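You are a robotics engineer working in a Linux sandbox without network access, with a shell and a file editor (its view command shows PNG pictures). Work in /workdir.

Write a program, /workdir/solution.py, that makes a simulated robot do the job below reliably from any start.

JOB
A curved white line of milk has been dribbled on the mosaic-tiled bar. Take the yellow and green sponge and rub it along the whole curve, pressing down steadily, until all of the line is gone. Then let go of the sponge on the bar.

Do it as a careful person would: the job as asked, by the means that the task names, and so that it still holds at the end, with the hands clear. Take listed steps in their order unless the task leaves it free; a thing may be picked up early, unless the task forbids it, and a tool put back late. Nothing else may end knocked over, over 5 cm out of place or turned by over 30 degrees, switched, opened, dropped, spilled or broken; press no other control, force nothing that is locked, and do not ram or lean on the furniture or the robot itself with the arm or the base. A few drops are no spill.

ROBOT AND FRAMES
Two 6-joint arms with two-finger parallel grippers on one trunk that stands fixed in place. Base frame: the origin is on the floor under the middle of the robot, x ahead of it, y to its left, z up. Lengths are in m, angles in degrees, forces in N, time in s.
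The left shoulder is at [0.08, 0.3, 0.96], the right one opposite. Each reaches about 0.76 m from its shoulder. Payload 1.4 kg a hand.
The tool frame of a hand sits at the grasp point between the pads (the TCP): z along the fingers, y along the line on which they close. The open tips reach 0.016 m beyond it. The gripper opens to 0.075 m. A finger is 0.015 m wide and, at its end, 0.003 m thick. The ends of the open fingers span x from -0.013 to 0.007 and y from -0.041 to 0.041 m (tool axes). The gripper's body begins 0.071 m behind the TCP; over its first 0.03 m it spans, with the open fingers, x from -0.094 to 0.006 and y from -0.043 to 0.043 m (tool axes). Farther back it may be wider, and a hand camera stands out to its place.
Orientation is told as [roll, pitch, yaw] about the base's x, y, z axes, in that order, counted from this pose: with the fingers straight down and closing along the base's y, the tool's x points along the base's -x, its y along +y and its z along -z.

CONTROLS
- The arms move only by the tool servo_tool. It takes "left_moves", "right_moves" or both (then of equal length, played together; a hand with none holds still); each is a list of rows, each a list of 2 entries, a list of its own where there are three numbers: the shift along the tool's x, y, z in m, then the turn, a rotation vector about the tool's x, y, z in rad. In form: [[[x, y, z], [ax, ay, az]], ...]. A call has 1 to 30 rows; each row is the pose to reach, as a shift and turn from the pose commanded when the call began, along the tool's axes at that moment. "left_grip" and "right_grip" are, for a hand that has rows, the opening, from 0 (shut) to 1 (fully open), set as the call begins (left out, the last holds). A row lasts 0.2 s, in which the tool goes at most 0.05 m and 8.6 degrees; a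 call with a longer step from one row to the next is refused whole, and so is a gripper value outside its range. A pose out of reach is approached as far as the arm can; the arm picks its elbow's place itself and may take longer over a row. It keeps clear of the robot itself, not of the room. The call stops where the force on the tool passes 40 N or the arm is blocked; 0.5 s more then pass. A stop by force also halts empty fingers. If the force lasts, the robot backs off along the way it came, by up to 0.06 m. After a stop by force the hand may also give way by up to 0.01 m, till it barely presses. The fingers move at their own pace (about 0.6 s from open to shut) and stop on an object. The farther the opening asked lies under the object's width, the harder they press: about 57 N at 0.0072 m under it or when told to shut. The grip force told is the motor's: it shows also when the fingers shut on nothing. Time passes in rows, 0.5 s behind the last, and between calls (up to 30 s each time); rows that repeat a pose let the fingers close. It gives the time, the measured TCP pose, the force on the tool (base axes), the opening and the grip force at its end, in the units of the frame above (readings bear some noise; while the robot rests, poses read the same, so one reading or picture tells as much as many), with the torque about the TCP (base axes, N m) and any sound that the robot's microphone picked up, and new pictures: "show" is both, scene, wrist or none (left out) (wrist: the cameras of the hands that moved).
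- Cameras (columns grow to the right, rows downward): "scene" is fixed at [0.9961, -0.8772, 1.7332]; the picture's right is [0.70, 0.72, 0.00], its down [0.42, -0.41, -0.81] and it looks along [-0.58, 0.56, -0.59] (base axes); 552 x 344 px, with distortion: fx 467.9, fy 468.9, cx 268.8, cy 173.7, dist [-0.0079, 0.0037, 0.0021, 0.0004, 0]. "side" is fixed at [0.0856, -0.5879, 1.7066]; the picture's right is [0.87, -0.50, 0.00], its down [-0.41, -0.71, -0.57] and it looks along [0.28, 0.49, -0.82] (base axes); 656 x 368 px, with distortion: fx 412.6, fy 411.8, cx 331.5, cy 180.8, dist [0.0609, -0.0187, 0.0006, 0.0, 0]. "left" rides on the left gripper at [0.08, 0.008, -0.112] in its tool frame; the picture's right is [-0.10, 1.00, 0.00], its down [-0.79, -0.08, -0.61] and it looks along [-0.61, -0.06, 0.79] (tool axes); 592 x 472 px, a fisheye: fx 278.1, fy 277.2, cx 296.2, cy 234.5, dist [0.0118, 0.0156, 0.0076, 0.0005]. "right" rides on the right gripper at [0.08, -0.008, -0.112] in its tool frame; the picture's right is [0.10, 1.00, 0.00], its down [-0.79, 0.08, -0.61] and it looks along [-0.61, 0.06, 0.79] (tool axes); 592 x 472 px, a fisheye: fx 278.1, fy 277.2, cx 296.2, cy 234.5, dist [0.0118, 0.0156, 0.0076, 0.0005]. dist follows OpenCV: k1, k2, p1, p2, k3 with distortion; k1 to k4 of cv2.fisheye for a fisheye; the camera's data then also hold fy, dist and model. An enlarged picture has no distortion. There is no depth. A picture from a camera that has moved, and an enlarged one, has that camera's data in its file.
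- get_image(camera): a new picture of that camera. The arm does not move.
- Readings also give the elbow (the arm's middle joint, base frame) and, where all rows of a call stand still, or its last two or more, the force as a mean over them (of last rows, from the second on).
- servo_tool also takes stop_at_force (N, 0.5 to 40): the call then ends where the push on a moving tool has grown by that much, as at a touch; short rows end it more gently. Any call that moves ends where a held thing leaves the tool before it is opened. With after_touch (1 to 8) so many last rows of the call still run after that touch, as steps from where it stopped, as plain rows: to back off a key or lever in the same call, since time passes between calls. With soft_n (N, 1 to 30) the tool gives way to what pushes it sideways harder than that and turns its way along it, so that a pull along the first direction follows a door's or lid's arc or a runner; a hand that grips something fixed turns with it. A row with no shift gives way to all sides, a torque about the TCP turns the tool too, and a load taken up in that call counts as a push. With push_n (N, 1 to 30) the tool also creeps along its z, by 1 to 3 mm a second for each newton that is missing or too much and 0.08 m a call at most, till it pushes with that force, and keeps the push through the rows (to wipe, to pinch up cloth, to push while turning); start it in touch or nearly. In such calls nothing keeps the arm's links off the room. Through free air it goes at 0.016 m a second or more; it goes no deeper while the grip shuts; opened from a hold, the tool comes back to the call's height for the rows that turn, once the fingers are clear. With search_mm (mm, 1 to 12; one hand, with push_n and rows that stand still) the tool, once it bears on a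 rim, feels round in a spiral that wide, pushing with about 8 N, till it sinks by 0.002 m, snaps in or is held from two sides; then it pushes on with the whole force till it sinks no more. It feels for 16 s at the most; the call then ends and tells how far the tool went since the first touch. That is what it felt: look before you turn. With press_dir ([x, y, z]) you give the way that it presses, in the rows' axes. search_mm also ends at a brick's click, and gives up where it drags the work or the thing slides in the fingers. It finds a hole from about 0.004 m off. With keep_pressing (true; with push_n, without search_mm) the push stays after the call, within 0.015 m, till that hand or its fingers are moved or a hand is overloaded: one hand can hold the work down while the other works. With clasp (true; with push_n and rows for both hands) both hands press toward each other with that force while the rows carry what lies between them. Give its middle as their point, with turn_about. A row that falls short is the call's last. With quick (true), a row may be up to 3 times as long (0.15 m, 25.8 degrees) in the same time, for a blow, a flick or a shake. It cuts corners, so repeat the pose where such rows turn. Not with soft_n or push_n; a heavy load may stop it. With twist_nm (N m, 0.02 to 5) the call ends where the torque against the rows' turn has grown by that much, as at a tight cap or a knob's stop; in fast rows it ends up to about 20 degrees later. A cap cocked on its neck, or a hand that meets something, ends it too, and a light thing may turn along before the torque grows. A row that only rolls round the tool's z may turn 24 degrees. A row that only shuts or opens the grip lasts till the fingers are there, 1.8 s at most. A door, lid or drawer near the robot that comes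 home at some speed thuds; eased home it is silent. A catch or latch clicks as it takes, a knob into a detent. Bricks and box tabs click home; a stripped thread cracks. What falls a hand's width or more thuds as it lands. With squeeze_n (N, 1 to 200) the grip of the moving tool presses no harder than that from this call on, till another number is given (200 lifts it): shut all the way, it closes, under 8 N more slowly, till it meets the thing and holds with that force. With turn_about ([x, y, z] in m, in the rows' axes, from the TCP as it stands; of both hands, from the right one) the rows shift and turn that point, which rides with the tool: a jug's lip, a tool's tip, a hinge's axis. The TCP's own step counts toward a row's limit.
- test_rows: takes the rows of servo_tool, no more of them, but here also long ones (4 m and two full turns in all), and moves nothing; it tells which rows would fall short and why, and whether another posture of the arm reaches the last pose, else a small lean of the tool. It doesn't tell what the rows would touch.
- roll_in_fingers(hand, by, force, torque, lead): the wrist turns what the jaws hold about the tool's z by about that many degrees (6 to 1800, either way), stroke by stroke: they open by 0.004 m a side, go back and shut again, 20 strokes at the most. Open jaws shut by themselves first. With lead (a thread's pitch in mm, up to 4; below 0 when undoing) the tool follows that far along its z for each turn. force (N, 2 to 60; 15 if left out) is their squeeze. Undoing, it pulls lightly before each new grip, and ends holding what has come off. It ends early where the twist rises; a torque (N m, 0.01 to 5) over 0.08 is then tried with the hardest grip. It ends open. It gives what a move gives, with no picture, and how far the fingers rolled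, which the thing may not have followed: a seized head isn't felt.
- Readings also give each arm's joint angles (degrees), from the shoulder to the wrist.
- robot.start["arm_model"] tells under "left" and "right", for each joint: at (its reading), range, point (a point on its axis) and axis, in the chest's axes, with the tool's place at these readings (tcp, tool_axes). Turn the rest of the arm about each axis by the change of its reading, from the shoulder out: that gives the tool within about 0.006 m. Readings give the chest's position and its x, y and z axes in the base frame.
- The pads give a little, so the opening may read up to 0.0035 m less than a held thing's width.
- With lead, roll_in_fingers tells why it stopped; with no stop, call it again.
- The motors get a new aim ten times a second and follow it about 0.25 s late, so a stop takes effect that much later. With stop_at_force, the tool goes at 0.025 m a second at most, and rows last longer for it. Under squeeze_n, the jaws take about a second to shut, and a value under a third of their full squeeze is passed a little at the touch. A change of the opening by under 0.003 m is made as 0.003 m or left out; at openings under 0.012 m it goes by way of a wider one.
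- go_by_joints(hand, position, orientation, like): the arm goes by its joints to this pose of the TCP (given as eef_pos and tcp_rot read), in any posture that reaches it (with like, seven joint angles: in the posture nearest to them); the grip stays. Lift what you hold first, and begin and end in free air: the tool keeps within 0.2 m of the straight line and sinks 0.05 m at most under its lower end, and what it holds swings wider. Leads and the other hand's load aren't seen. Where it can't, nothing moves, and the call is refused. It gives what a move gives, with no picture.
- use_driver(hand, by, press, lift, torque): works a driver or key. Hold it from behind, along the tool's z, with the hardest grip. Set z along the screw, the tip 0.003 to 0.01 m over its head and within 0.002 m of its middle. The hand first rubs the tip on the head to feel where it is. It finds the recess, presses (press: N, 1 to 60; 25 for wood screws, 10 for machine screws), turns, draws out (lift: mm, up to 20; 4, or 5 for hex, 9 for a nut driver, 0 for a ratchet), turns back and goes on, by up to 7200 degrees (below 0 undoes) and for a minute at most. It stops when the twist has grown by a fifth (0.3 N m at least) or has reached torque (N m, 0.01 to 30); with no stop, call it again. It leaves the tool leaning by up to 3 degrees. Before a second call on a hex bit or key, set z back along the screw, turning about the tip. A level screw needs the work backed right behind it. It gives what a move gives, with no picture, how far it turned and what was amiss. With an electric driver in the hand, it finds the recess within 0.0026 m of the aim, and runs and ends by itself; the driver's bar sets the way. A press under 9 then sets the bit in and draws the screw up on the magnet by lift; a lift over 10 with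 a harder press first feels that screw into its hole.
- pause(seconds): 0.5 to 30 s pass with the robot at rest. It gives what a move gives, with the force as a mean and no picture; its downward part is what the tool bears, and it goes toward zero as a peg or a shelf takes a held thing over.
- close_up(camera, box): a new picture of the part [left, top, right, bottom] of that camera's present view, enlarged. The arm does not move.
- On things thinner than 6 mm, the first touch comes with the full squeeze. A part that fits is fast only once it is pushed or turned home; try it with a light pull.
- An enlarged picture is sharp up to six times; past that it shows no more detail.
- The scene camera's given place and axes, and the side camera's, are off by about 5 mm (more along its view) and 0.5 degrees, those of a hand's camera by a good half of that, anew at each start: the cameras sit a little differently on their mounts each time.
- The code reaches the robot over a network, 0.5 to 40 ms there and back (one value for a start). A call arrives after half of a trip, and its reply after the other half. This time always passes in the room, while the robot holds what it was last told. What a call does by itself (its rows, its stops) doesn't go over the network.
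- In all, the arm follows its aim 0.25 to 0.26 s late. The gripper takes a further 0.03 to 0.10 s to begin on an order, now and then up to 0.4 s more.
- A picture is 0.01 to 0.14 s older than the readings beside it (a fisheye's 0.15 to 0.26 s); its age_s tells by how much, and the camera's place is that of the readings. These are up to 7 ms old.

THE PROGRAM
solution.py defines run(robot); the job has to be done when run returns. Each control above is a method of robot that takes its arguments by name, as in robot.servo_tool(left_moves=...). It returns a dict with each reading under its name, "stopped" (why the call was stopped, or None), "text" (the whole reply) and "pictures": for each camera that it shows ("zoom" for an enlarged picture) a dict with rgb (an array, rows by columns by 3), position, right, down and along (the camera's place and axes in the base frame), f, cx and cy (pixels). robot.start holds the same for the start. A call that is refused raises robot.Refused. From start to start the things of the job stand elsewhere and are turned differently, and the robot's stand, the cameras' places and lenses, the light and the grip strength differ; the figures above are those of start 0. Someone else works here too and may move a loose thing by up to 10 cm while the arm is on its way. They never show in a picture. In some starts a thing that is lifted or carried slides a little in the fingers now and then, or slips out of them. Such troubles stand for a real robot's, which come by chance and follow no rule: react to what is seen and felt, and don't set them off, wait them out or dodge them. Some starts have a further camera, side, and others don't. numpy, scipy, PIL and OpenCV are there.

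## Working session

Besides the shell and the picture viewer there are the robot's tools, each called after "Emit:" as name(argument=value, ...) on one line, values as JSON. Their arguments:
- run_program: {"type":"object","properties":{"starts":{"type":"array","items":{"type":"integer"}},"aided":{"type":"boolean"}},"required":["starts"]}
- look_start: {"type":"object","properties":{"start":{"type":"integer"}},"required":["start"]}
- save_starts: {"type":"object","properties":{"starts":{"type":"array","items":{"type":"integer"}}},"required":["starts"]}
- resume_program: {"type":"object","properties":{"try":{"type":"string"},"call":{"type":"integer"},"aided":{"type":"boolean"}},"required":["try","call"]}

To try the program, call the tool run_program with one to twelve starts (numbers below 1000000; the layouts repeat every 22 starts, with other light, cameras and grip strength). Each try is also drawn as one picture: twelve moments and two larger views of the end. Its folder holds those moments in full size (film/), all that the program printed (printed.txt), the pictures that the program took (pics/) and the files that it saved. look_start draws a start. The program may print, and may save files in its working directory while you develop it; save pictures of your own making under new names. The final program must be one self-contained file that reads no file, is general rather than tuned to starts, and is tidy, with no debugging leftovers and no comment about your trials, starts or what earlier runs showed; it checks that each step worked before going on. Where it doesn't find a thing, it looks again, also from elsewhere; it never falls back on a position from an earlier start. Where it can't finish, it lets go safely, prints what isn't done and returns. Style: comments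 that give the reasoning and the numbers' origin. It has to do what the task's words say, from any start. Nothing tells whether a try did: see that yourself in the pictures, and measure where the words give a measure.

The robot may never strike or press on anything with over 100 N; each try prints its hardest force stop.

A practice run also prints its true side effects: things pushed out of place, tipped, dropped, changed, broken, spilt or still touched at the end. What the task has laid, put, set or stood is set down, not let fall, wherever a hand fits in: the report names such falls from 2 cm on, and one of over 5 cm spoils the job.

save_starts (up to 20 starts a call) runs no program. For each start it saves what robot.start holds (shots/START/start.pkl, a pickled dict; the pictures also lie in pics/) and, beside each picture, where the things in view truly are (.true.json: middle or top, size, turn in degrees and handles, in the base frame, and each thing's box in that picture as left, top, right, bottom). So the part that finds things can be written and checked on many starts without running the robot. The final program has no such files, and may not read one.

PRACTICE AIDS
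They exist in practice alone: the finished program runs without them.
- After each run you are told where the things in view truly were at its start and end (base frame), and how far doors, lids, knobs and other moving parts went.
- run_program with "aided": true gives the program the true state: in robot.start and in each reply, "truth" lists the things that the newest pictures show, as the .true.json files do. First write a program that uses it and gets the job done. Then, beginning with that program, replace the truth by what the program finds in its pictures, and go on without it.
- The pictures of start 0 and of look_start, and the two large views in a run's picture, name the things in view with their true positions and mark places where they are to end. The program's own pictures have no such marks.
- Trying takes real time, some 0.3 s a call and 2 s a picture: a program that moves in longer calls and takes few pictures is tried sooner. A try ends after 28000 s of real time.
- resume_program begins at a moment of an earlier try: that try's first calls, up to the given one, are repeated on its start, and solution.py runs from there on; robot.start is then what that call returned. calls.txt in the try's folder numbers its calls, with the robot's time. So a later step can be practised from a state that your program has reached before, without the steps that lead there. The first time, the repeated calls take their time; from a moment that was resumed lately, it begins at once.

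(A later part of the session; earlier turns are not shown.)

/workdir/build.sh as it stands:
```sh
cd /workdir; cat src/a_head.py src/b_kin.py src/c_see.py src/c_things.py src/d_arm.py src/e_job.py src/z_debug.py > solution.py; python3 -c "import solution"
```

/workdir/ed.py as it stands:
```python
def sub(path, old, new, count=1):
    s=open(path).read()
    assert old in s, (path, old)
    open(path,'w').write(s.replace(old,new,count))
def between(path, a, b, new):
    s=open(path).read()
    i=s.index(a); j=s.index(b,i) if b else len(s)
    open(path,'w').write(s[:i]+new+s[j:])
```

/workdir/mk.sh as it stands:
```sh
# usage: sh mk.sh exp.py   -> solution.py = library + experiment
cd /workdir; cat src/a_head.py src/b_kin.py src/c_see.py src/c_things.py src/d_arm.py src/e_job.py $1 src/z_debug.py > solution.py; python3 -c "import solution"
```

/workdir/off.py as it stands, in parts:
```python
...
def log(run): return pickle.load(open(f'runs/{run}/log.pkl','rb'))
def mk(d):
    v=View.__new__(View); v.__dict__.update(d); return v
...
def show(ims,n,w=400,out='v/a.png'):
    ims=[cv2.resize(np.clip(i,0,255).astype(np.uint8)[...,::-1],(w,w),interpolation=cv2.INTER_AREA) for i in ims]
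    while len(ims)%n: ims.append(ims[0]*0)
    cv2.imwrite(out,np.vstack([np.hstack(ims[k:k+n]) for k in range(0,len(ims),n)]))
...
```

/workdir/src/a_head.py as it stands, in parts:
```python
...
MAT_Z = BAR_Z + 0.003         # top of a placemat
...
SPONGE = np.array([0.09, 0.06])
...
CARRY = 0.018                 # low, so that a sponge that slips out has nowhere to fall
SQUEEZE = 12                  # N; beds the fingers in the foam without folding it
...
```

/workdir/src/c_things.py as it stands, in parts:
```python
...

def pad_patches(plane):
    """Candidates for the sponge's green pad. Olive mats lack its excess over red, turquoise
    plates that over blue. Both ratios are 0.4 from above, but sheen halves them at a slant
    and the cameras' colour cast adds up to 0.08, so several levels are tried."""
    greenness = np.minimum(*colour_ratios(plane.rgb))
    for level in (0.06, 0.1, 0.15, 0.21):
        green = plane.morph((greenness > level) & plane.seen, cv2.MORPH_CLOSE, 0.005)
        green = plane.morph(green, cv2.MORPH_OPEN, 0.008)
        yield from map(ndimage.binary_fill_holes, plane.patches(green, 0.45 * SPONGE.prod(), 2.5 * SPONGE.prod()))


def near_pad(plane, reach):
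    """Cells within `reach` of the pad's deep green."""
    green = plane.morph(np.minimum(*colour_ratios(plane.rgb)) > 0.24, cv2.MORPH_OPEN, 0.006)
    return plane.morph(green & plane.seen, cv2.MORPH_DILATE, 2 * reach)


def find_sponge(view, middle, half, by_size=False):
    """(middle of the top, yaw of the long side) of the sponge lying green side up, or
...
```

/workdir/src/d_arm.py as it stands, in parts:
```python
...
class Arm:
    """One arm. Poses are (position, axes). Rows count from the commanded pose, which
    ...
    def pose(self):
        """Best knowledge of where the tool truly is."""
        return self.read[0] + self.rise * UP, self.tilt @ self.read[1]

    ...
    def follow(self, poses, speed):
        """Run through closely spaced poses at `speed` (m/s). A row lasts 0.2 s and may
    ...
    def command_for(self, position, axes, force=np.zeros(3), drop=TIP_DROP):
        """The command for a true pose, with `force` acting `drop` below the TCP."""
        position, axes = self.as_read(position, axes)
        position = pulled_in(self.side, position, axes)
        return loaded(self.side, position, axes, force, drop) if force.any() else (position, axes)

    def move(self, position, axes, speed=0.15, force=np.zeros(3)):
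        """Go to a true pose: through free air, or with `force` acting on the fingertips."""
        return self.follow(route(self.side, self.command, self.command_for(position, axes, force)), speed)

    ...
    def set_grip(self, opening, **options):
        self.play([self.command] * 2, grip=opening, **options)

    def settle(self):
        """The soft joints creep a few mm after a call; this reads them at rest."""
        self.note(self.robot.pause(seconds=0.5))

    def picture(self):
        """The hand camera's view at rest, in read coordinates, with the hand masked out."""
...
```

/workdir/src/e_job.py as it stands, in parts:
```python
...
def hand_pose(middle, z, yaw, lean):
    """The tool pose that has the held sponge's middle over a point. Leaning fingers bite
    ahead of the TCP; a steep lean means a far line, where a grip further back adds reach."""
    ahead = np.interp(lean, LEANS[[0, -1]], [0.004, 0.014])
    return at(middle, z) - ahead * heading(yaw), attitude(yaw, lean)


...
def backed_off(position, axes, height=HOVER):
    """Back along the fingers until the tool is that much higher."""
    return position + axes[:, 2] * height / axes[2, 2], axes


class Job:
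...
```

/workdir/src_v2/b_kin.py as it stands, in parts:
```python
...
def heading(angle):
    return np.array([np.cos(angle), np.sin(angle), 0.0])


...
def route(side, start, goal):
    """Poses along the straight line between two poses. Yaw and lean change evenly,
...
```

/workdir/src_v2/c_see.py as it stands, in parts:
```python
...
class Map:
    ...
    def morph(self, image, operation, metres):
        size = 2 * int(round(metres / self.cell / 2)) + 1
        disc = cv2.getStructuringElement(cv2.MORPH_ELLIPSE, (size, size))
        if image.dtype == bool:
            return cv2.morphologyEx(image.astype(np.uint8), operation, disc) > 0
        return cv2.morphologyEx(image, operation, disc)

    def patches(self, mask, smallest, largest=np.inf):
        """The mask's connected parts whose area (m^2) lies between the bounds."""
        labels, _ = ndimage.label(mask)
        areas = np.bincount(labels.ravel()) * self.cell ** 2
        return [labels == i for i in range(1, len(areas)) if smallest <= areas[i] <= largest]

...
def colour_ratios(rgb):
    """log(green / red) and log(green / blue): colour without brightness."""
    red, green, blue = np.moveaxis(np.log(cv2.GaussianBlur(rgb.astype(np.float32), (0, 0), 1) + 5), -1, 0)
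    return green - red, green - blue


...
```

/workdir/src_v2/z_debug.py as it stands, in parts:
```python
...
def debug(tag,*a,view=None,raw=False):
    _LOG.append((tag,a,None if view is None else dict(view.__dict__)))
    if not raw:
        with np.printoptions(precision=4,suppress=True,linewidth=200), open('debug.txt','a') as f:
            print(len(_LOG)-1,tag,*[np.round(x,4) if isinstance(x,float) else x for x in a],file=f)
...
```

```bash
cd /workdir && cp -r src src_v3 && python3 - <<'E'
from ed import *
between('src/c_things.py','def pad_patches','def near_pad','''def pad_patches(plane):
    """Candidates for the sponge's green pad. Olive mats lack its excess over red, turquoise
    plates that over blue. Both ratios are 0.4 from above, but sheen halves them at a slant
    and the cameras' colour cast adds up to 0.08, so several pairs of levels are tried."""
    over_red, over_blue = colour_ratios(plane.rgb)
    for red, blue in ((0.06, 0.06), (0.1, 0.1), (0.15, 0.06), (0.15, 0.15), (0.21, 0.21)):
        green = plane.morph((over_red > red) & (over_blue > blue) & plane.seen, cv2.MORPH_CLOSE, 0.005)
        green = plane.morph(green, cv2.MORPH_OPEN, 0.008)
        yield from map(ndimage.binary_fill_holes, plane.patches(green, 0.45 * SPONGE.prod(), 2.5 * SPONGE.prod()))


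''')
E
sh build.sh; cat off.py
cat > t21.py <<'E'
from off import *
import glob
S.debug=lambda *a,**k:None
for run in sorted(glob.glob('runs/021*')):
    L=log(run[5:]); last=None; out=[]
    for t,a,v in L:
        if t=='look': last=v
        if t=='hover':
            s=find_sponge(mk(last),a[0][0],.2,True)
            out.append(None if s is None else ((s[0]-a[0][0])*1000).round(1).tolist())
    print(run,out)
E
python3 t21.py
```

```text
import pickle,cv2,numpy as np,solution as S
from solution import *
S.debug=lambda *a,**k: print(*[np.round(x,4) if isinstance(x,(float,np.ndarray)) else x for x in a])
def log(run): return pickle.load(open(f'runs/{run}/log.pkl','rb'))
def mk(d):
    v=View.__new__(View); v.__dict__.update(d); return v
def start_views(run):
    import json,os
    out=[]
    for c in ('scene','side'):
        f=f'runs/{run}/pics/000_{c}'
        if os.path.exists(f+'.png'):
            j=json.load(open(f+'.json')); j['rgb']=cv2.imread(f+'.png')[...,::-1].copy(); out.append(View(j))
    return out
def show(ims,n,w=400,out='v/a.png'):
    ims=[cv2.resize(np.clip(i,0,255).astype(np.uint8)[...,::-1],(w,w),interpolation=cv2.INTER_AREA) for i in ims]
    while len(ims)%n: ims.append(ims[0]*0)
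    cv2.imwrite(out,np.vstack([np.hstack(ims[k:k+n]) for k in range(0,len(ims),n)]))
def over(pl,mask,col=(255,0,0)):
    im=pl.rgb.copy(); im[~pl.seen]*=.4; im[mask&~ndimage.binary_erosion(mask)]=col; return im
runs/021_start50 [[-0.1, 0.1, 0.1], [0.2, -0.1, -0.1]]
runs/021_start55 [[-0.0, 0.0, 0.0], [-0.1, -0.0, 0.0]]
runs/021_start56 [[-0.0, 0.0, -0.1], [0.0, 0.0, -0.1]]
runs/021_start57 [[-0.1, -0.1, 0.1], [-0.1, -0.2, 0.3]]
runs/021_start58 [[-3.3, 0.4, 2.2], [0.1, 0.0, -0.1], [0.1, -0.0, -0.0]]
runs/021_start59 [[-0.2, -0.2, 0.1], [-0.3, -0.2, 0.2], [-0.2, 0.0, 0.2], [0.2, 0.0, 0.0], [0.1, 0.0, -0.1]]
runs/021_start60 [[0.1, 0.0, -0.1], [2.3, 2.4, -1.3], [-1.0, -0.1, 0.4]]
runs/021_start61 [[0.1, -0.0, -0.1], [0.1, 0.1, -0.1], [0.1, 0.1, 0.0]]
runs/021_start62 [[-0.2, -0.0, 0.1], [-0.0, -0.0, 0.1]]
runs/021_start63 [[-0.1, 0.0, 0.2], [-0.0, -0.0, 0.1]]
runs/021_start64 [[0.1, 0.0, -0.1]]
runs/021_start65 [[0.1, -0.1, 0.1], [0.1, -0.0, -0.2], [0.2, -0.1, -0.1]]
```

```bash
cd /workdir && cat > x6.py <<'E'


# ---- fault injection (practice only)
import zlib
_FAULT={}
_init=Job.__init__
def _new_init(self,robot):
    _init(self,robot)
    rng=np.random.default_rng(zlib.crc32(robot.start['pictures']['scene']['rgb'].tobytes()))
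    _FAULT.clear(); _FAULT.update(rng=rng,kind=KINDS[rng.integers(len(KINDS))],done=False,n=0)
    debug('FAULT',_FAULT['kind'])
Job.__init__=_new_init
_survey=Job.survey
def _new_survey(self):
    top,yaw=_survey(self)
    if 'shift' in _FAULT['kind']:
        a=_FAULT['rng'].uniform(0,2*np.pi); d=_FAULT['rng'].uniform(-.5,.5)
        debug('FAULT shift',top,yaw,a,d)
        return top+.1*heading(a),yaw+d
    return top,yaw
Job.survey=_new_survey
def _lose(arm):
    c=arm.command
    arm.set_grip(1); arm.settle()
    arm.move(*backed_off(*arm.pose,0.03),speed=.05)
    arm.set_grip(0,squeeze_n=SQUEEZE); arm.settle()
_carry=Job.carry_to
def _new_carry(self,middle,yaw):
    _FAULT['n']+=1
    if not _FAULT['done'] and (('carry' in _FAULT['kind'] and _FAULT['n']==1) or ('back' in _FAULT['kind'] and _FAULT['n']==3)):
        _FAULT['done']=True
        arm=self.wiper
        goal=arm.command_for(*hand_pose(middle, MAT_Z + self.grip_height + CARRY, yaw, self.lean))
        r=route(arm.side,arm.command,goal); k=max(1,int(len(r)*_FAULT['rng'].uniform(.2,.95)))
        arm.follow(r[:k],.1); c=arm.command
        _lose(arm); arm.follow([c],.05); debug('FAULT lost',arm.pose[0],arm.width,view=arm.picture())
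    return _carry(self,middle,yaw)
Job.carry_to=_new_carry
_follow=Arm.follow
def _new_follow(self,poses,speed):
    if speed==.045 and 'rub' in _FAULT['kind'] and not _FAULT['done']:
        _FAULT['done']=True
        poses=list(poses); _follow(self,poses,speed)
        self.follow([self.command_for(*self.pose)],.05)
        _lose(self); debug('FAULT lost',self.pose[0],self.width,view=self.picture())
        return True
    return _follow(self,poses,speed)
Arm.follow=_new_follow
KINDS=['shift carry','shift rub','shift back']
E
sh mk.sh x6.py
```

```text
(no output)
```

Emit:
run_program(starts=[0,1,2,3,4,6,9,13])

```text
start 0: the program ran to its end; ended at 191 s after 128 calls; force stops 0; side effects: none; picture: runs/022_start0/film.png
truly, at the start (base frame, m): sponge middle [0.49, -0.244, 0.929]; placemat middle [0.495, 0.107, 0.914], turned -90.0 degrees; mug middle [0.129, 0.607, 0.961], turned -130.0 degrees
truly, at the end (base frame, m): sponge middle [0.487, -0.203, 0.929]; placemat middle [0.494, 0.109, 0.914], turned -90.0 degrees; mug middle [0.129, 0.607, 0.961], turned -130.0 degrees

start 1: the program ran to its end; ended at 245 s after 163 calls; force stops 0; side effects: none; picture: runs/022_start1/film.png
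truly, at the start (base frame, m): sponge middle [0.627, -0.196, 0.929]; placemat middle [0.645, 0.157, 0.914], turned -90.0 degrees
truly, at the end (base frame, m): sponge middle [0.619, -0.175, 0.929]; placemat middle [0.643, 0.159, 0.914], turned -90.0 degrees; mug middle [0.279, 0.657, 0.961], turned -130.0 degrees

start 2: the program ran to its end; ended at 181 s after 112 calls; force stops 0; side effects: none; picture: runs/022_start2/film.png
truly, at the start (base frame, m): sponge middle [0.594, -0.261, 0.929]; mug middle [0.129, 0.657, 0.961], turned -130.0 degrees; coffee bean jar middle [0.22, 0.79, 0.973], turned -90.0 degrees; ground coffee glass middle [0.36, 0.82, 0.951], turned -90.0 degrees; placemat middle [0.495, 0.157, 0.914], turned -90.0 degrees
truly, at the end (base frame, m): sponge middle [0.576, -0.225, 0.929]; placemat middle [0.496, 0.158, 0.914], turned -90.0 degrees

start 3: the program ran to its end; ended at 173 s after 111 calls; force stops 0; side effects: none; picture: runs/022_start3/film.png
truly, at the start (base frame, m): sponge middle [0.451, -0.287, 0.929]; placemat middle [0.495, 0.057, 0.914], turned -90.0 degrees; mug middle [0.129, 0.557, 0.961], turned -130.0 degrees; coffee bean jar middle [0.22, 0.69, 0.973], turned -90.0 degrees; ground coffee glass middle [0.36, 0.72, 0.951], turned -90.0 degrees
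truly, at the end (base frame, m): sponge middle [0.453, -0.243, 0.929]; placemat middle [0.494, 0.06, 0.914], turned -90.0 degrees; mug middle [0.129, 0.557, 0.961], turned -130.0 degrees; coffee bean jar middle [0.22, 0.69, 0.973], turned -90.0 degrees

start 4: the program ran to its end; ended at 179 s after 108 calls; force stops 0; side effects: none; picture: runs/022_start4/film.png
truly, at the start (base frame, m): sponge middle [0.553, -0.332, 0.929]; placemat middle [0.545, 0.107, 0.914], turned -90.0 degrees; mug middle [0.179, 0.607, 0.961], turned -130.0 degrees; coffee bean jar middle [0.27, 0.74, 0.973], turned -90.0 degrees
truly, at the end (base frame, m): sponge middle [0.542, -0.291, 0.929]; placemat middle [0.544, 0.11, 0.914], turned -90.0 degrees; mug middle [0.179, 0.607, 0.961], turned -130.0 degrees

start 6: the program ran to its end; ended at 508 s after 260 calls; force stops 0; side effects: mat end was pushed out of place; picture: runs/022_start6/film.png
truly, at the start (base frame, m): sponge middle [0.421, -0.213, 0.929]; mug middle [0.129, 0.557, 0.961], turned -130.0 degrees; placemat middle [0.495, 0.057, 0.914], turned -90.0 degrees; coffee bean jar middle [0.22, 0.69, 0.973], turned -90.0 degrees; ground coffee glass middle [0.36, 0.72, 0.951], turned -90.0 degrees
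truly, at the end (base frame, m): sponge middle [0.417, -0.211, 0.929]; placemat middle [0.509, 0.296, 0.914], turned -96.0 degrees; mug middle [0.129, 0.557, 0.961], turned -130.0 degrees
Not done: some milk may be left

start 9: the program ran to its end; ended at 218 s after 134 calls; force stops 0; side effects: none; picture: runs/022_start9/film.png
truly, at the start (base frame, m): sponge middle [0.634, -0.136, 0.929]; placemat middle [0.545, 0.257, 0.914], turned -90.0 degrees
truly, at the end (base frame, m): sponge middle [0.612, -0.123, 0.929]; placemat middle [0.542, 0.259, 0.914], turned -90.0 degrees

start 13: the program ran to its end; ended at 253 s after 145 calls; force stops 0; side effects: none; picture: runs/022_start13/film.png
truly, at the start (base frame, m): sponge middle [0.623, -0.32, 0.929]; mug middle [0.129, 0.557, 0.961], turned -130.0 degrees; placemat middle [0.495, 0.057, 0.914], turned -90.0 degrees; coffee bean jar middle [0.22, 0.69, 0.973], turned -90.0 degrees; ground coffee glass middle [0.36, 0.72, 0.951], turned -90.0 degrees
truly, at the end (base frame, m): sponge middle [0.597, -0.274, 0.929]; placemat middle [0.495, 0.056, 0.914], turned -90.0 degrees; mug middle [0.129, 0.557, 0.961], turned -130.0 degrees; coffee bean jar middle [0.22, 0.69, 0.973], turned -90.0 degrees
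```

```bash
cd /workdir; for s in 0 1 2 3 4 6 9 13; do echo "== $s"; grep -E "FAULT|lifted|rests|left |slide|incomplete" runs/022_start$s/debug.txt | grep -v " look " | cut -c1-200; done
```

```text
== 0
0 FAULT shift carry
13 FAULT shift [ 0.4912 -0.2414  0.945 ] 1.9359 2.0444 0.2444
16 milk left [ 0.4407 -0.0164] [0.0735 0.147 ] [0.094 0.156]
39 slide [ 0.489  -0.2425  0.9449] [-77.2601 -69.5341  20.    ] 0.0 0.0
68 lifted 0.0352 0.0306
69 FAULT lost [ 0.42   -0.1195  0.9705] 0.0004
78 rests (array([ 0.4241, -0.1209,  0.954 ]), np.float64(0.5107261214395643)) (array([ 0.4818, -0.2036]), np.float64(-0.016208715934214246))
94 lifted 0.0363 0.0295
130 rests (array([ 0.4841, -0.2   ,  0.9462]), np.float64(-0.0094146043512361)) (array([ 0.4818, -0.2036]), np.float64(-0.016208715934214246))
135 left None
== 1
0 FAULT shift rub
12 FAULT shift [ 0.636  -0.1909  0.945 ] 1.8832 1.0769 0.3408
15 milk left [0.5931 0.0308] [0.0765 0.1485] [0.084 0.16 ]
38 slide [ 0.6323 -0.1974  0.9452] [-83.0167 -74.7151  45.    ] 0.0 0.0
78 lifted 0.033 0.032
80 FAULT lost [0.5733 0.0216 0.9732] 0.0009
90 rests (array([0.6152, 0.046 , 0.9477]), np.float64(0.587950144077773)) (array([ 0.6268, -0.1753]), np.float64(-0.05673738731118391))
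99 slide [0.6122 0.0472 0.9503] [ 1.7575  0.     45.    ] 0.03 0.03
100 incomplete right None out of reach, approached as far as the arm can: row 2 (row 2: the arm is stretched; short by 0.008 m and 0.0 degrees) [32.1, 62.8, 0.0, 21.2, 50.2, 90.3, 0.1]
130 lifted 0.0308 0.0336
164 rests (array([ 0.6223, -0.1736,  0.946 ]), np.float64(-0.046929401950852864)) (array([ 0.6268, -0.1753]), np.float64(-0.05673738731118391))
169 left None
== 2
0 FAULT shift carry
15 FAULT shift [ 0.6012 -0.255   0.945 ] -0.6935 5.1601 -0.0116
18 milk left [0.4417 0.0344] [0.075  0.1485] [0.084 0.164]
48 lifted 0.0301 0.0324
49 FAULT lost [ 0.4309 -0.0685  0.9719] 0.0
57 rests (array([ 0.4375, -0.0694,  0.9492]), np.float64(0.5206189518082405)) (array([ 0.5823, -0.2259]), np.float64(-0.6432558474610288))
81 lifted 0.0348 0.0298
116 rests (array([ 0.5828, -0.2234,  0.9449]), np.float64(2.5103475288883024)) (array([ 0.5823, -0.2259]), np.float64(-0.6432558474610288))
121 left None
== 3
0 FAULT shift carry
13 FAULT shift [ 0.4538 -0.2857  0.945 ] 1.0083 1.7273 -0.4648
16 milk left [ 0.4455 -0.0762] [0.078 0.153] [0.092 0.156]
47 lifted 0.0351 0.0304
48 FAULT lost [ 0.4212 -0.1887  0.9677] 0.0
57 rests (array([ 0.4205, -0.1904,  0.95  ]), np.float64(0.6737011611751939)) (array([ 0.4502, -0.2483]), np.float64(1.0071433523129927))
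74 lifted 0.0328 0.0327
109 rests (array([ 0.4536, -0.2447,  0.9453]), np.float64(1.0315345259556274)) (array([ 0.4502, -0.2483]), np.float64(1.0071433523129927))
114 left None
== 4
0 FAULT shift carry
14 FAULT shift [ 0.5629 -0.3309  0.945 ] 0.2538 0.2531 0.3
17 milk left [ 0.4895 -0.0135] [0.075 0.147] [0.09  0.162]
47 lifted 0.0351 0.03
48 FAULT lost [ 0.5137 -0.241   0.9674] 0.0
56 rests (array([ 0.5252, -0.2354,  0.9442]), np.float64(0.3882938856994935)) (array([ 0.5484, -0.2909]), np.float64(0.2163643714387567))
73 lifted 0.0349 0.0302
109 rests (array([ 0.5463, -0.2913,  0.9469]), np.float64(0.23729233564200472)) (array([ 0.5484, -0.2909]), np.float64(0.2163643714387567))
114 left None
== 6
0 FAULT shift rub
13 FAULT shift [ 0.4341 -0.2052  0.945 ] -0.3031 1.9682 0.0705
16 milk left [ 0.4393 -0.0661] [0.0765 0.1485] [0.086 0.17 ]
66 lifted 0.0396 0.0256
68 incomplete right stopped in row 1 (right hand): the held thing left the tool; the commanded pose is now the measured one None [29.3, 35.2, 0.0, 61.8, 62.2, 86.8, 0.2]
69 FAULT lost [ 0.4623 -0.0632  0.9695] 0.0
80 rests (array([0.4499, 0.0104, 0.9483]), np.float64(0.3164428043990249)) (array([ 0.4279, -0.2174]), np.float64(-0.30627116399333093))
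98 lifted 0.0317 0.0303
133 rests (array([ 0.4306, -0.2183,  0.9455]), np.float64(2.8137385810155915)) (array([ 0.4279, -0.2174]), np.float64(-0.30627116399333093))
138 left (1359, array([ 0.455 , -0.0692]))
154 lifted 0.0363 0.0293
189 rests (array([ 0.4257, -0.2144,  0.9456]), np.float64(-0.2998013074728602)) (array([ 0.4279, -0.2174]), np.float64(-0.30627116399333093))
194 left (1525, array([ 0.4498, -0.0605]))
210 lifted 0.0365 0.0269
245 rests (array([ 0.4258, -0.2146,  0.9457]), np.float64(2.8454364286689744)) (array([ 0.4279, -0.2174]), np.float64(-0.30627116399333093))
250 left (1849, array([ 0.45  , -0.0565]))
265 lifted 0.037 0.0283
300 rests (array([ 0.4245, -0.215 ,  0.9456]), np.float64(-0.29124827588669083)) (array([ 0.4279, -0.2174]), np.float64(-0.30627116399333093))
305 left (1603, array([ 0.4491, -0.0587]))
== 9
0 FAULT shift rub
12 FAULT shift [ 0.6383 -0.1321  0.945 ] 1.96 4.931 -0.422
15 milk left [0.4915 0.1314] [0.075 0.147] [0.084 0.162]
49 slide [ 0.6392 -0.1356  0.9443] [-83.9804 -75.5824  45.    ] 0.0 0.0
73 lifted 0.031 0.0336
75 FAULT lost [0.4763 0.1136 0.9709] 0.0004
85 rests (array([0.5082, 0.143 , 0.9505]), np.float64(0.8280244770457578)) (array([ 0.616 , -0.1241]), np.float64(-0.030072709673825526))
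101 lifted 0.0343 0.033
135 rests (array([ 0.6136, -0.1187,  0.9448]), np.float64(3.1225943025097687)) (array([ 0.616 , -0.1241]), np.float64(-0.030072709673825526))
140 left None
== 13
0 FAULT shift back
11 FAULT shift [ 0.6286 -0.3193  0.945 ] 1.2932 5.0879 -0.3107
14 milk left [ 0.4417 -0.0592] [0.075  0.1485] [0.084 0.154]
46 slide [ 0.6261 -0.3178  0.9434] [78.6603 70.7942 40.    ] 0.0 0.0
73 lifted 0.0323 0.0326
100 FAULT lost [ 0.5083 -0.2201  0.9693] 0.0
108 rests (array([ 0.5165, -0.2189,  0.9452]), np.float64(0.24085853935230256)) (array([ 0.5995, -0.2784]), np.float64(0.007236397253914249))
123 lifted 0.0396 0.0239
158 rests (array([ 0.5988, -0.2748,  0.9442]), np.float64(0.04983639003817061)) (array([ 0.5995, -0.2784]), np.float64(0.007236397253914249))
163 left None
```

View /workdir/runs/022_start6/film.png

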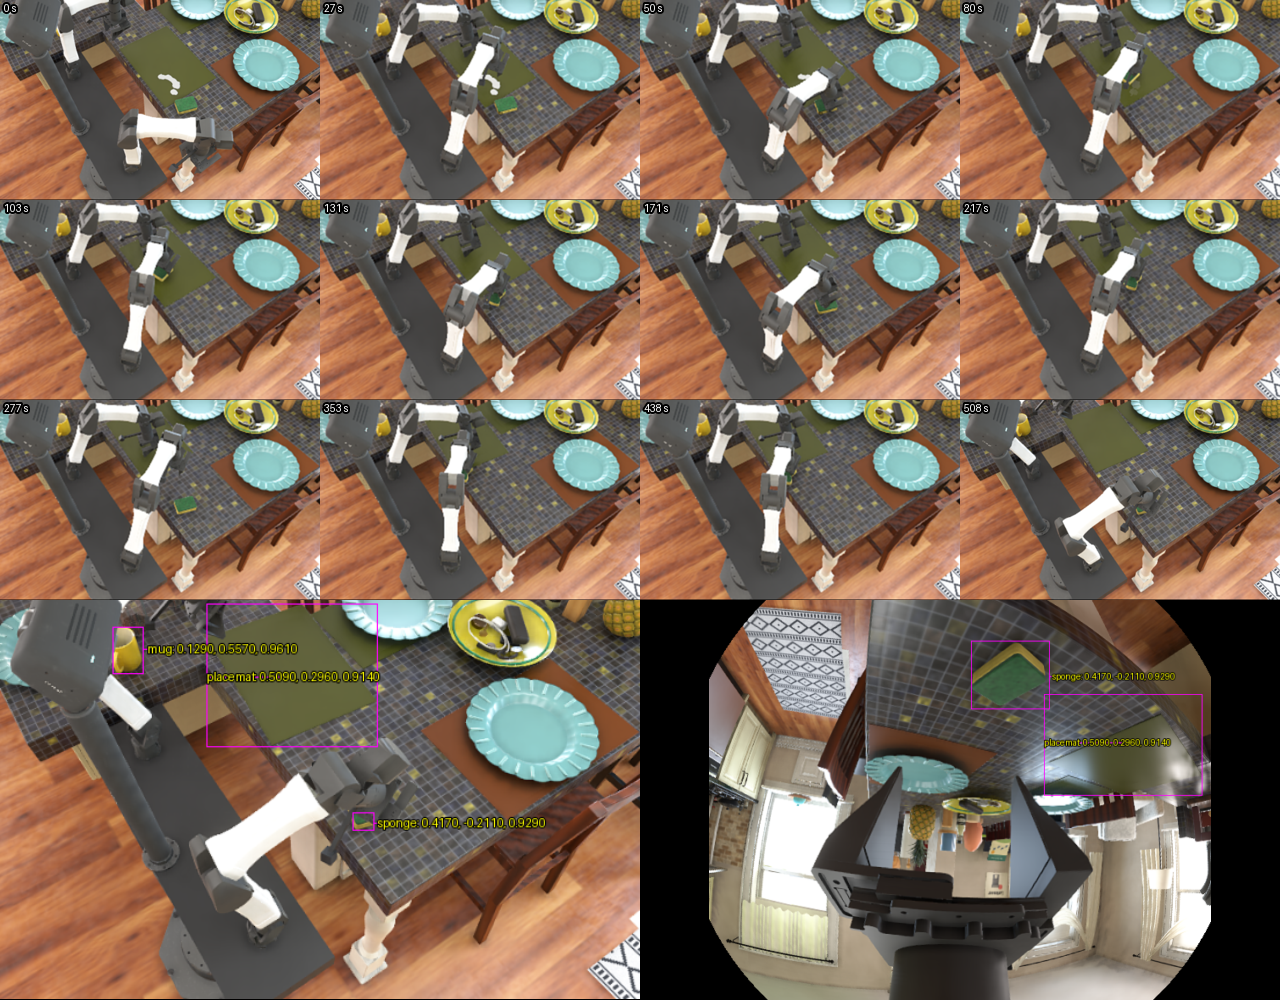

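```bash
cd /workdir && sed -n 1,140p runs/022_start6/debug.txt | grep -v "sponge fit" | cut -c1-220
```

```text
0 FAULT shift rub
2 look right [-1.8589 -2.4282  0.4252] 0.0075 0.7684 [ 0.0024 -0.005 ]
4 look left [ 2.2599  1.6089 -1.3721] -0.0015 0.399 [-0.0044  0.0008]
13 FAULT shift [ 0.4341 -0.2052  0.945 ] -0.3031 1.9682 0.0705
15 look left [ 4.0423  0.0336 -1.7917] -0.0055 0.4774 [-0.0044  0.0008]
16 milk left [ 0.4393 -0.0661] [0.0765 0.1485] [0.086 0.17 ]
17 pin [0.4355 0.1815 0.933 ] [0.4346 0.1829 0.9285] [-2.1 -0.8  9.5] [-0.0115  0.0047 -0.0255] (330, -187, 328, 471)
18 pin [0.4355 0.1815 0.9265] [0.4347 0.1828 0.9279] [ 2.4 -2.2 14.7] [-0.0122  0.0049 -0.0314] (330, -187, 328, 471)
20 look right [-0.4682 -2.9834  1.3664] 0.0072 0.5878 [ 0.0022 -0.005 ]
21 milk right [ 0.4515 -0.0613] [0.0765 0.1485] [0.0765 0.1485]
22 line [[ 0.424  -0.143 ]
 [ 0.4348 -0.1159]
 [ 0.456  -0.0959]
 [ 0.4691 -0.0706]
 [ 0.4639 -0.0421]
 [ 0.4484 -0.0175]
 [ 0.4268  0.0025]] 20.0
24 look right [-0.2948 -2.541  -0.3462] 0.0068 0.4894 [ 0.0024 -0.0048]
26 look right [-1.8072 -2.1958  0.7682] 0.0095 0.7502 [ 0.0024 -0.005 ]
37 look right [-1.0961 -2.8602  1.2778] 0.0073 0.6433 [ 0.0024 -0.0048]
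43 hover (array([ 0.4285, -0.2159,  0.9466]), np.float64(-0.2974096162151672)) [-0.0017 -0.0084 -0.0029] 0.7904
45 look right [-1.1814 -3.0161  1.5067] 0.0069 0.6488 [ 0.0024 -0.0048]
51 hover (array([ 0.4281, -0.2179,  0.9471]), np.float64(-0.2991728306270217)) [ 0.0003 -0.0071 -0.0028] 0.5969
53 look right [-0.7077 -2.9158  1.7683] 0.0081 0.6427 [ 0.0024 -0.0048]
59 hover (array([ 0.4279, -0.2174,  0.9486]), np.float64(2.8452174559089114)) [ 0.0013 -0.0006 -0.0032] 0.3995
60 centred -0.0015
61 centred -0.0009
62 centred low 0.001 [ 0.0001  0.001  -0.0002]
63 touch [ 0.4241 -0.2162  0.9456] [ 0.0011  0.0008 -0.0115] [ 1.   1.8 12.8]
64 gap 0.0012
65 down [ 0.4235 -0.2157  0.9408] [-17.548  20.   ] [-5.2 -0.9 -0.9]
66 lifted 0.0396 0.0256
67 pressed [ 0.0001 -0.0019  0.0007] [2.9 1.3 9.3]
68 incomplete right stopped in row 1 (right hand): the held thing left the tool; the commanded pose is now the measured one None [29.3, 35.2, 0.0, 61.8, 62.2, 86.8, 0.2]
69 FAULT lost [ 0.4623 -0.0632  0.9695] 0.0
71 err [-3.6403  3.7401 32.9   ] [0. 0.] [0.2 0.2 0.4] 0.0 True
72 rubbed True 0.0
74 look right [-0.5966 -2.7893  1.3953] 0.0065 0.629 [ 0.0024 -0.0042]
80 rests (array([0.4499, 0.0104, 0.9483]), np.float64(0.3164428043990249)) (array([ 0.4279, -0.2174]), np.float64(-0.30627116399333093))
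81 line [[ 0.424  -0.143 ]
 [ 0.4348 -0.1159]
 [ 0.456  -0.0959]
 [ 0.4691 -0.0706]
 [ 0.4639 -0.0421]
 [ 0.4484 -0.0175]
 [ 0.4268  0.0025]] 20.0
83 look right [ 2.399  -3.8573  2.5079] 0.0169 0.3191 [ 0.0024 -0.0042]
89 hover (array([0.4495, 0.0074, 0.9635]), np.float64(0.34102364569947885)) [-0.0021 -0.0022 -0.0001] 2.9823
90 centred 0.0035
91 centred -0.0001
92 centred low -0.0011 [ 0.0002 -0.0011  0.0055]
93 touch [0.4438 0.0054 0.9605] [ 0.0002 -0.0013 -0.0117] [1.5 2.3 8.3]
94 gap 0.0043
95 gap 0.002
96 gap -0.0005
97 down [0.4448 0.0048 0.9425] [18.1308 25.    ] [-6.2 -4.5 -2.5]
98 lifted 0.0317 0.0303
99 pressed [-0.0018 -0.0006 -0.0015] [-4.6 -1.2  4.3]
101 err [ 3.1623 16.6895 -0.6   ] [0. 0.] [-4.1 -5.9  4.3] 0.0319 True
103 err [-7.4036  1.855  -2.6   ] [-1.8974 -9.    ] [ 0.5 -5.   4.8] 0.0319 True
105 err [ 0.9868 -6.9163 -4.1   ] [0. 0.] [2.3 6.7 7. ] 0.0319 True
107 err [-6.1932 -6.3813 -7.2   ] [-0.5921  4.1498] [5.2 5.  7.7] 0.0319 True
109 err [ 5.262   7.5752 -1.8   ] [  2.5448 -10.113 ] [-6.4 -7.6  2. ] 0.0319 True
111 err [-6.3301 -5.659  -2.7   ] [ -0.6124 -14.6581] [ 2.  -2.5  6.3] 0.0319 True
113 err [ 2.6655 -3.0884 -5.4   ] [3.1238 7.9785] [-0.1  4.2  7.1] 0.0319 True
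115 err [-3.934   0.8479 -7.4   ] [1.5245 9.8316] [4.8 4.6 7.1] 0.0319 True
117 err [ 4.5623  2.1895 -3.    ] [  3.1856 -11.2628] [-3.9 -5.7  3.5] 0.0319 True
119 err [-7.9036 -3.845  -3.5   ] [  0.4482 -12.5764] [ 2.2 -2.5  7. ] 0.0319 True
121 err [ 3.5868 -1.2163 -6.1   ] [3.8849 9.3228] [4.1 7.3 7.9] 0.0319 True
123 err [-4.4932  0.8187 -7.    ] [ 1.7328 10.0526] [3.7 5.2 7.4] 0.0319 True
124 rubbed True 0.0319
125 set down [0.0003 0.001  0.0025] [-2.5  0.3  2.6]
127 look right [-1.0645 -2.6618  1.0742] 0.0074 0.7551 [ 0.0024 -0.0042]
133 rests (array([ 0.4306, -0.2183,  0.9455]), np.float64(2.8137385810155915)) (array([ 0.4279, -0.2174]), np.float64(-0.30627116399333093))
136 look right [-0.46   -2.995   1.0003] 0.0057 0.7294 [ 0.0024 -0.0042]
137 rim [-0.2802  8.0809  9.9947 11.5223] 1.0
138 left (1359, array([ 0.455 , -0.0692]))
139 line [[ 0.5304 -0.1442]
 [ 0.5186 -0.117 ]
 [ 0.5143 -0.0885]
 [ 0.4965 -0.0716]
 [ 0.4679 -0.0676]
 [ 0.4385 -0.0645]
 [ 0.4091 -0.0665]
 [ 0.3835 -0.0618]
 [ 0.384  -0.0321]
 [ 0.3739 -0.0051]] 20.0
141 look right [-0.5935 -2.8449  1.6894] 0.0061 0.7433 [ 0.0024 -0.0044]
```

```bash
cd /workdir && cat dump.py; python3 - <<'E'
from off import *
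L=log('022_start6')
idx=[i for i,(t,a,v) in enumerate(L) if v is not None and t!='raw' and i<140]
print(idx)
ims=[]
for i in idx:
    im=L[i][2]['rgb'].copy(); cv2.putText(im,f'{i} {L[i][0]}',(60,30),0,1,(255,255,0),2); ims.append(im)
show(ims,5,320)
E
```

```text
import sys,pickle,cv2,numpy as np
L=pickle.load(open(sys.argv[1]+'/log.pkl','rb'))
ims=[]
sel=sys.argv[2:]
for i,(tag,a,v) in enumerate(L):
    if v is None: continue
    if sel and not (str(i) in sel or tag in sel): continue
    im=cv2.cvtColor(v['rgb'],cv2.COLOR_RGB2BGR); w,h=500,400
    s=min(w/im.shape[1],h/im.shape[0]); im=cv2.resize(im,None,fx=s,fy=s,interpolation=cv2.INTER_AREA)
    c=np.zeros((h,w,3),np.uint8); c[:im.shape[0],:im.shape[1]]=im[:h,:w]; cv2.putText(c,f'{i} {tag}',(3,14),0,.5,(0,255,255),1); ims.append(c)
n=3 if len(ims)<=12 else 4
while len(ims)%n: ims.append(ims[0]*0)
cv2.imwrite('v/a.png',np.vstack([np.hstack(ims[k:k+n]) for k in range(0,len(ims),n)]))
[2, 4, 15, 20, 24, 26, 37, 45, 53, 65, 66, 69, 72, 74, 83, 97, 98, 124, 127, 136]
```

View /workdir/v/a.png

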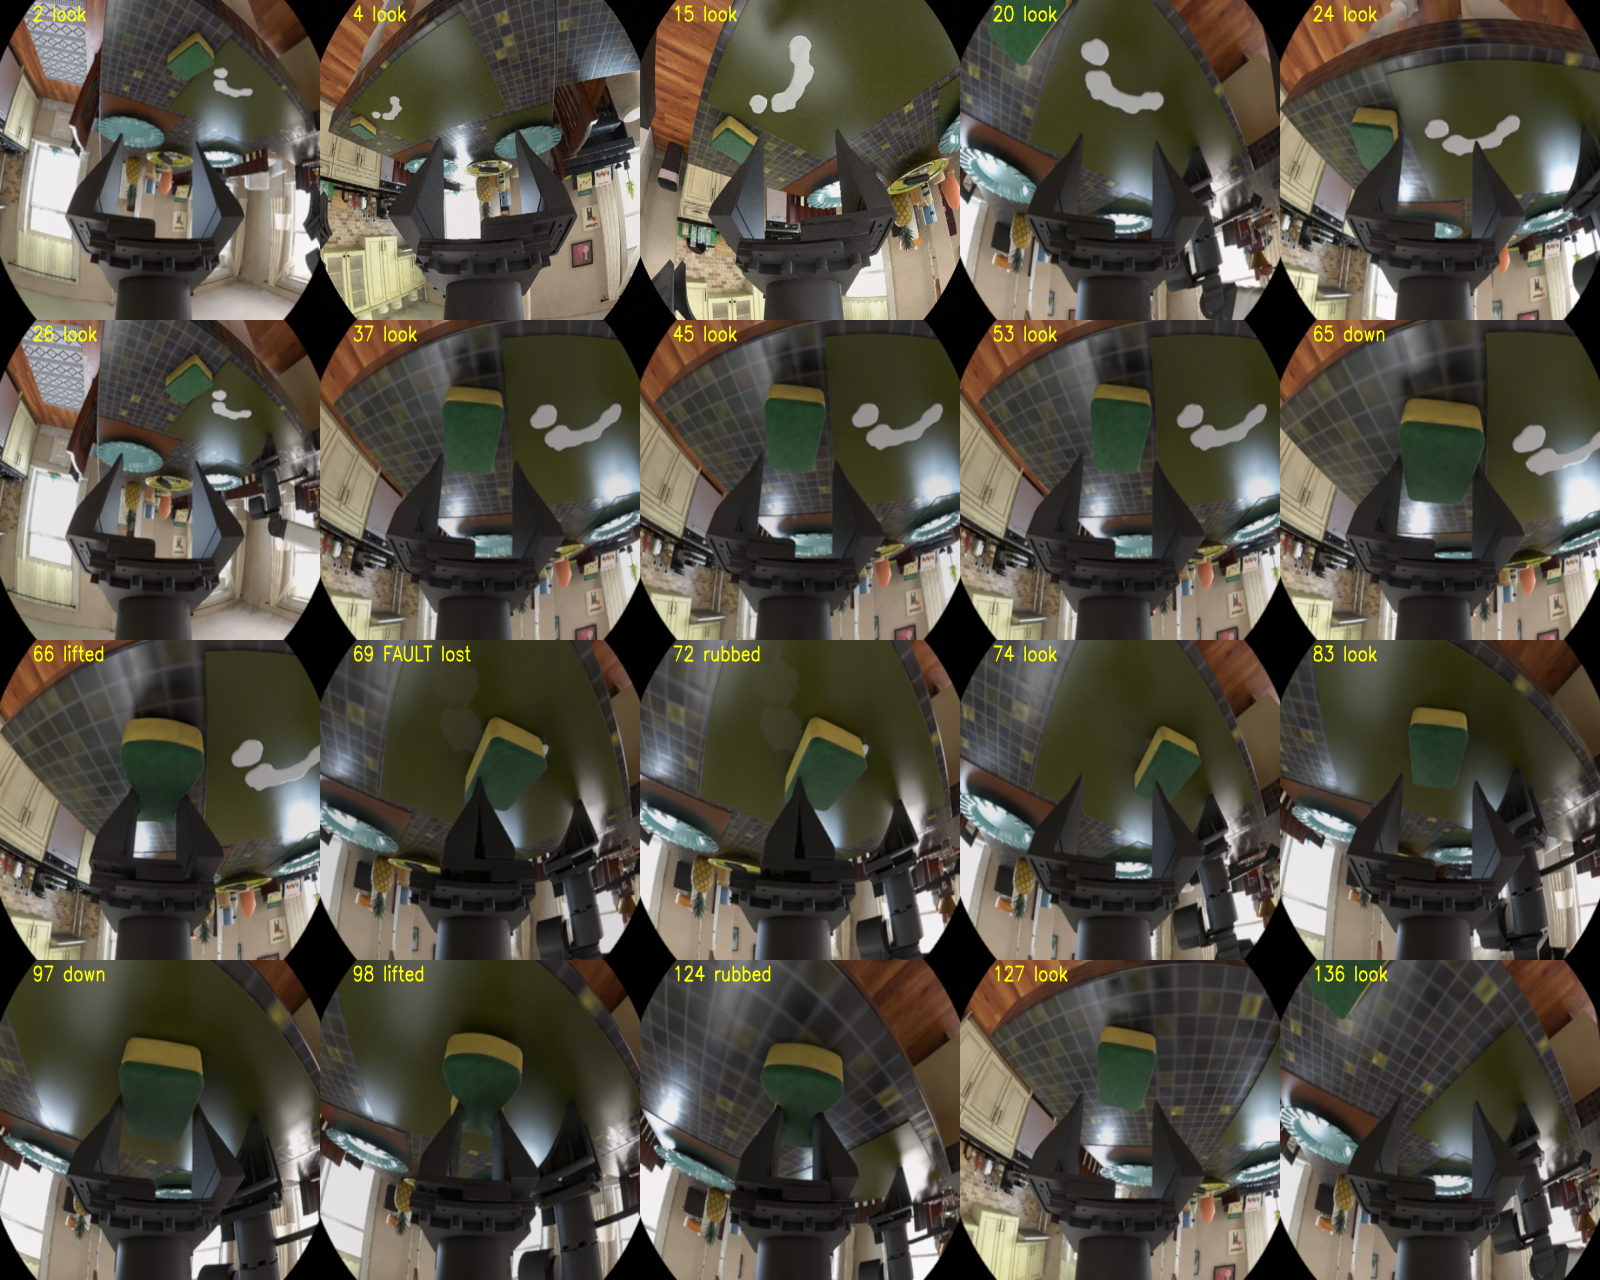

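```bash
cd /workdir && ls runs/022_start6 runs/022_start6/pics | head -60; sed -n 1,90p runs/022_start6/calls.txt | cut -c1-260
```

```text
runs/022_start6:
calls.txt
debug.txt
film
film.png
log.pkl
pics
printed.txt
solution.py

runs/022_start6/pics:
000_left.json
000_left.png
000_right.json
000_right.png
000_scene.json
000_scene.png
000_side.json
000_side.png
005_right.json
005_right.png
007_left.json
007_left.png
011_left.json
011_left.png
022_right.json
022_right.png
025_right.json
025_right.png
030_right.json
030_right.png
034_right.json
034_right.png
037_right.json
037_right.png
041_right.json
041_right.png
052_right.json
052_right.png
057_right.json
057_right.png
070_right.json
070_right.png
072_right.json
072_right.png
079_right.json
079_right.png
083_right.json
083_right.png
098_right.json
098_right.png
103_right.json
103_right.png
125_right.json
125_right.png
135_right.json
135_right.png
138_right.json
138_right.png
142_right.json
1 2.2 s servo_tool
2 4.1 s servo_tool
3 5.1 s pause
4 5.2 s get_image
5 7.2 s pause
6 7.2 s get_image
7 13.9 s servo_tool
8 14.9 s pause
9 14.9 s get_image
10 17.9 s servo_tool
11 19.8 s servo_tool
12 21.4 s servo_tool
13 22.4 s pause
14 23.1 s servo_tool
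15 24.2 s pause
16 26.8 s servo_tool
17 27.8 s pause
18 27.8 s get_image
19 30.5 s servo_tool
20 31.6 s pause
21 31.6 s get_image
22 32.9 s servo_tool
23 35.2 s servo_tool
24 36.2 s pause
25 36.2 s get_image
26 39.4 s servo_tool
27 40.4 s pause
28 40.4 s get_image
29 41.9 s servo_tool
30 43.0 s pause
31 43.0 s get_image
32 44.6 s servo_tool
33 45.6 s pause
34 45.6 s get_image
35 47.8 s servo_tool
36 48.5 s servo_tool
37 49.8 s servo_tool
38 51.1 s servo_tool
39 52.1 s pause
40 53.5 s servo_tool
41 54.5 s pause
42 55.5 s pause
43 55.5 s get_image
44 58.8 s servo_tool
45 60.3 s servo_tool
46 61.3 s pause
47 61.3 s get_image
48 63.5 s servo_tool
49 65.4 s servo_tool
50 69.1 s servo_tool
51 70.4 s servo_tool
52 71.6 s servo_tool
53 72.6 s pause
54 73.9 s servo_tool
55 79.6 s servo_tool
56 80.6 s pause
57 81.6 s pause
58 81.6 s get_image
59 82.6 s pause
60 82.7 s get_image
61 85.2 s servo_tool
62 86.1 s servo_tool
63 87.4 s servo_tool
64 89.2 s servo_tool
65 90.2 s pause
66 90.2 s get_image
67 92.2 s servo_tool
68 93.2 s pause
69 93.2 s get_image
70 95.3 s servo_tool
71 96.0 s servo_tool
72 97.3 s servo_tool
73 98.6 s servo_tool
74 99.6 s pause
75 101.0 s servo_tool
76 102.0 s pause
77 102.7 s servo_tool
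78 103.7 s pause
79 104.5 s servo_tool
80 105.5 s pause
81 106.5 s pause
82 106.5 s get_image
83 110.6 s servo_tool
84 111.8 s servo_tool
85 112.8 s pause
86 112.8 s get_image
87 114.9 s servo_tool
88 117.0 s servo_tool
89 120.7 s servo_tool
90 123.6 s servo_tool
```

```bash
cd /workdir && cat > solution.py <<'E'
def run(robot):
    print(robot.start['text'])
    r=robot.pause(seconds=.5)
    print({k:r[k] for k in r if k.startswith('left')})
E
```

```text
(no output)
```

Emit:
resume_program(try="022_start6", call=54)

```text
start 6: the program ran to its end; ended at 75 s after 1 calls; force stops 0; side effects: mat end is still touched; picture: runs/023_start6/film.png
truly, at the start (base frame, m): sponge middle [0.421, -0.213, 0.929]; mug middle [0.129, 0.557, 0.961], turned -130.0 degrees; placemat middle [0.495, 0.057, 0.914], turned -90.0 degrees; coffee bean jar middle [0.22, 0.69, 0.973], turned -90.0 degrees; ground coffee glass middle [0.36, 0.72, 0.951], turned -90.0 degrees
truly, at the end (base frame, m): sponge middle [0.47, -0.052, 0.932]; placemat middle [0.495, 0.06, 0.914], turned -90.0 degrees
clock: 73.9
left_eef_pos: [0.4345, 0.1847, 0.9324]
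left_tcp_rot: [-2.3, -10.8, -15.3]
left_ft_force: [1.6, -2.1, 13.0]
left_ft_torque: [0.48, -0.07, 0.06]
left_grip_width: 0.0748
left_grasp_force: 0.0
left_joint angles: [16.1, 26.6, 0.0, 81.5, 61.0, 87.8, 0.8]
left_elbow: [0.1929, 0.2621, 1.1961]
right_eef_pos: [0.4614, -0.0627, 0.9586]
right_tcp_rot: [3.6, -19.9, 29.0]
right_ft_force: [-0.2, -0.4, -2.6]
right_ft_torque: [0.03, -0.06, 0.01]
right_grip_width: 0.0748
right_grasp_force: 0.0
right_joint angles: [29.3, 36.0, 0.0, 62.0, 62.1, 86.5, 0.3]
right_elbow: [0.2132, -0.2137, 1.174]
right joints allow a turn about the tool's z of: [120.0, -120.0]
chest position: [-0.0003, -0.0, 0.9599]
chest axes: [[1.0, 0.0, 0.0002], [0.0, 1.0, 0.0001], [-0.0002, -0.0001, 1.0]]
{'left_eef_pos': [0.4345, 0.1847, 0.9324], 'left_tcp_rot': [-2.3, -10.8, -15.3], 'left_ft_force': [0.3, -1.8, 14.3], 'left_mean force': [1.01, -1.8, 13.0], 'left_ft_torque': [0.5, 0.02, 0.04], 'left_grip_width': 0.0748, 'left_grasp_force': 0.0, 'left_joint angles': [16.1, 26.6, 0.0, 81.5, 61.0, 87.8, 0.8], 'left_elbow': [0.1929, 0.2621, 1.1961]}
```

Emit:
resume_program(try="022_start6", call=55)

```text
start 6: the program ran to its end; ended at 81 s after 1 calls; force stops 0; side effects: mat end is still touched; picture: runs/024_start6/film.png
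truly, at the start (base frame, m): sponge middle [0.421, -0.213, 0.929]; mug middle [0.129, 0.557, 0.961], turned -130.0 degrees; placemat middle [0.495, 0.057, 0.914], turned -90.0 degrees; coffee bean jar middle [0.22, 0.69, 0.973], turned -90.0 degrees; ground coffee glass middle [0.36, 0.72, 0.951], turned -90.0 degrees
truly, at the end (base frame, m): sponge middle [0.461, -0.027, 0.932]; placemat middle [0.495, 0.06, 0.914], turned -90.0 degrees
clock: 79.6
left_eef_pos: [0.4345, 0.1848, 0.9348]
left_tcp_rot: [-2.1, -11.0, -15.3]
left_ft_force: [1.2, -0.7, 0.9]
left_mean force: [1.09, -1.79, 13.12]
left_ft_torque: [0.03, 0.0, 0.02]
left_grip_width: 0.075
left_grasp_force: 0.1
left_joint angles: [16.2, 26.4, 0.0, 81.3, 61.3, 88.0, 0.8]
left_elbow: [0.1918, 0.2621, 1.196]
right_eef_pos: [0.4622, -0.0632, 0.9653]
right_tcp_rot: [3.3, -20.7, 29.1]
right_ft_force: [1.2, 0.5, 0.5]
right_mean force: [1.58, 0.91, 0.37]
right_ft_torque: [-0.01, -0.02, 0.01]
right_grip_width: 0.0
right_grasp_force: 33.6
right_joint angles: [29.3, 35.2, 0.0, 61.8, 62.2, 86.8, 0.2]
right_elbow: [0.2099, -0.216, 1.1759]
right joints allow a turn about the tool's z of: [120.0, -120.0]
chest position: [-0.0001, 0.0001, 0.9599]
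chest axes: [[1.0, 0.0, 0.0], [0.0, 1.0, 0.0], [0.0, 0.0, 1.0]]
stopped in row 1 (right hand): the held thing left the tool; the commanded pose is now the measured one
{'left_eef_pos': [0.4345, 0.1847, 0.9348], 'left_tcp_rot': [-2.1, -11.0, -15.4], 'left_ft_force': [1.1, 0.1, 1.3], 'left_mean force': [0.58, -0.35, 1.01], 'left_ft_torque': [-0.05, 0.03, 0.01], 'left_grip_width': 0.075, 'left_grasp_force': 0.0, 'left_joint angles': [16.2, 26.4, 0.0, 81.3, 61.2, 88.0, 0.8], 'left_elbow': [0.1918, 0.2621, 1.196]}
```

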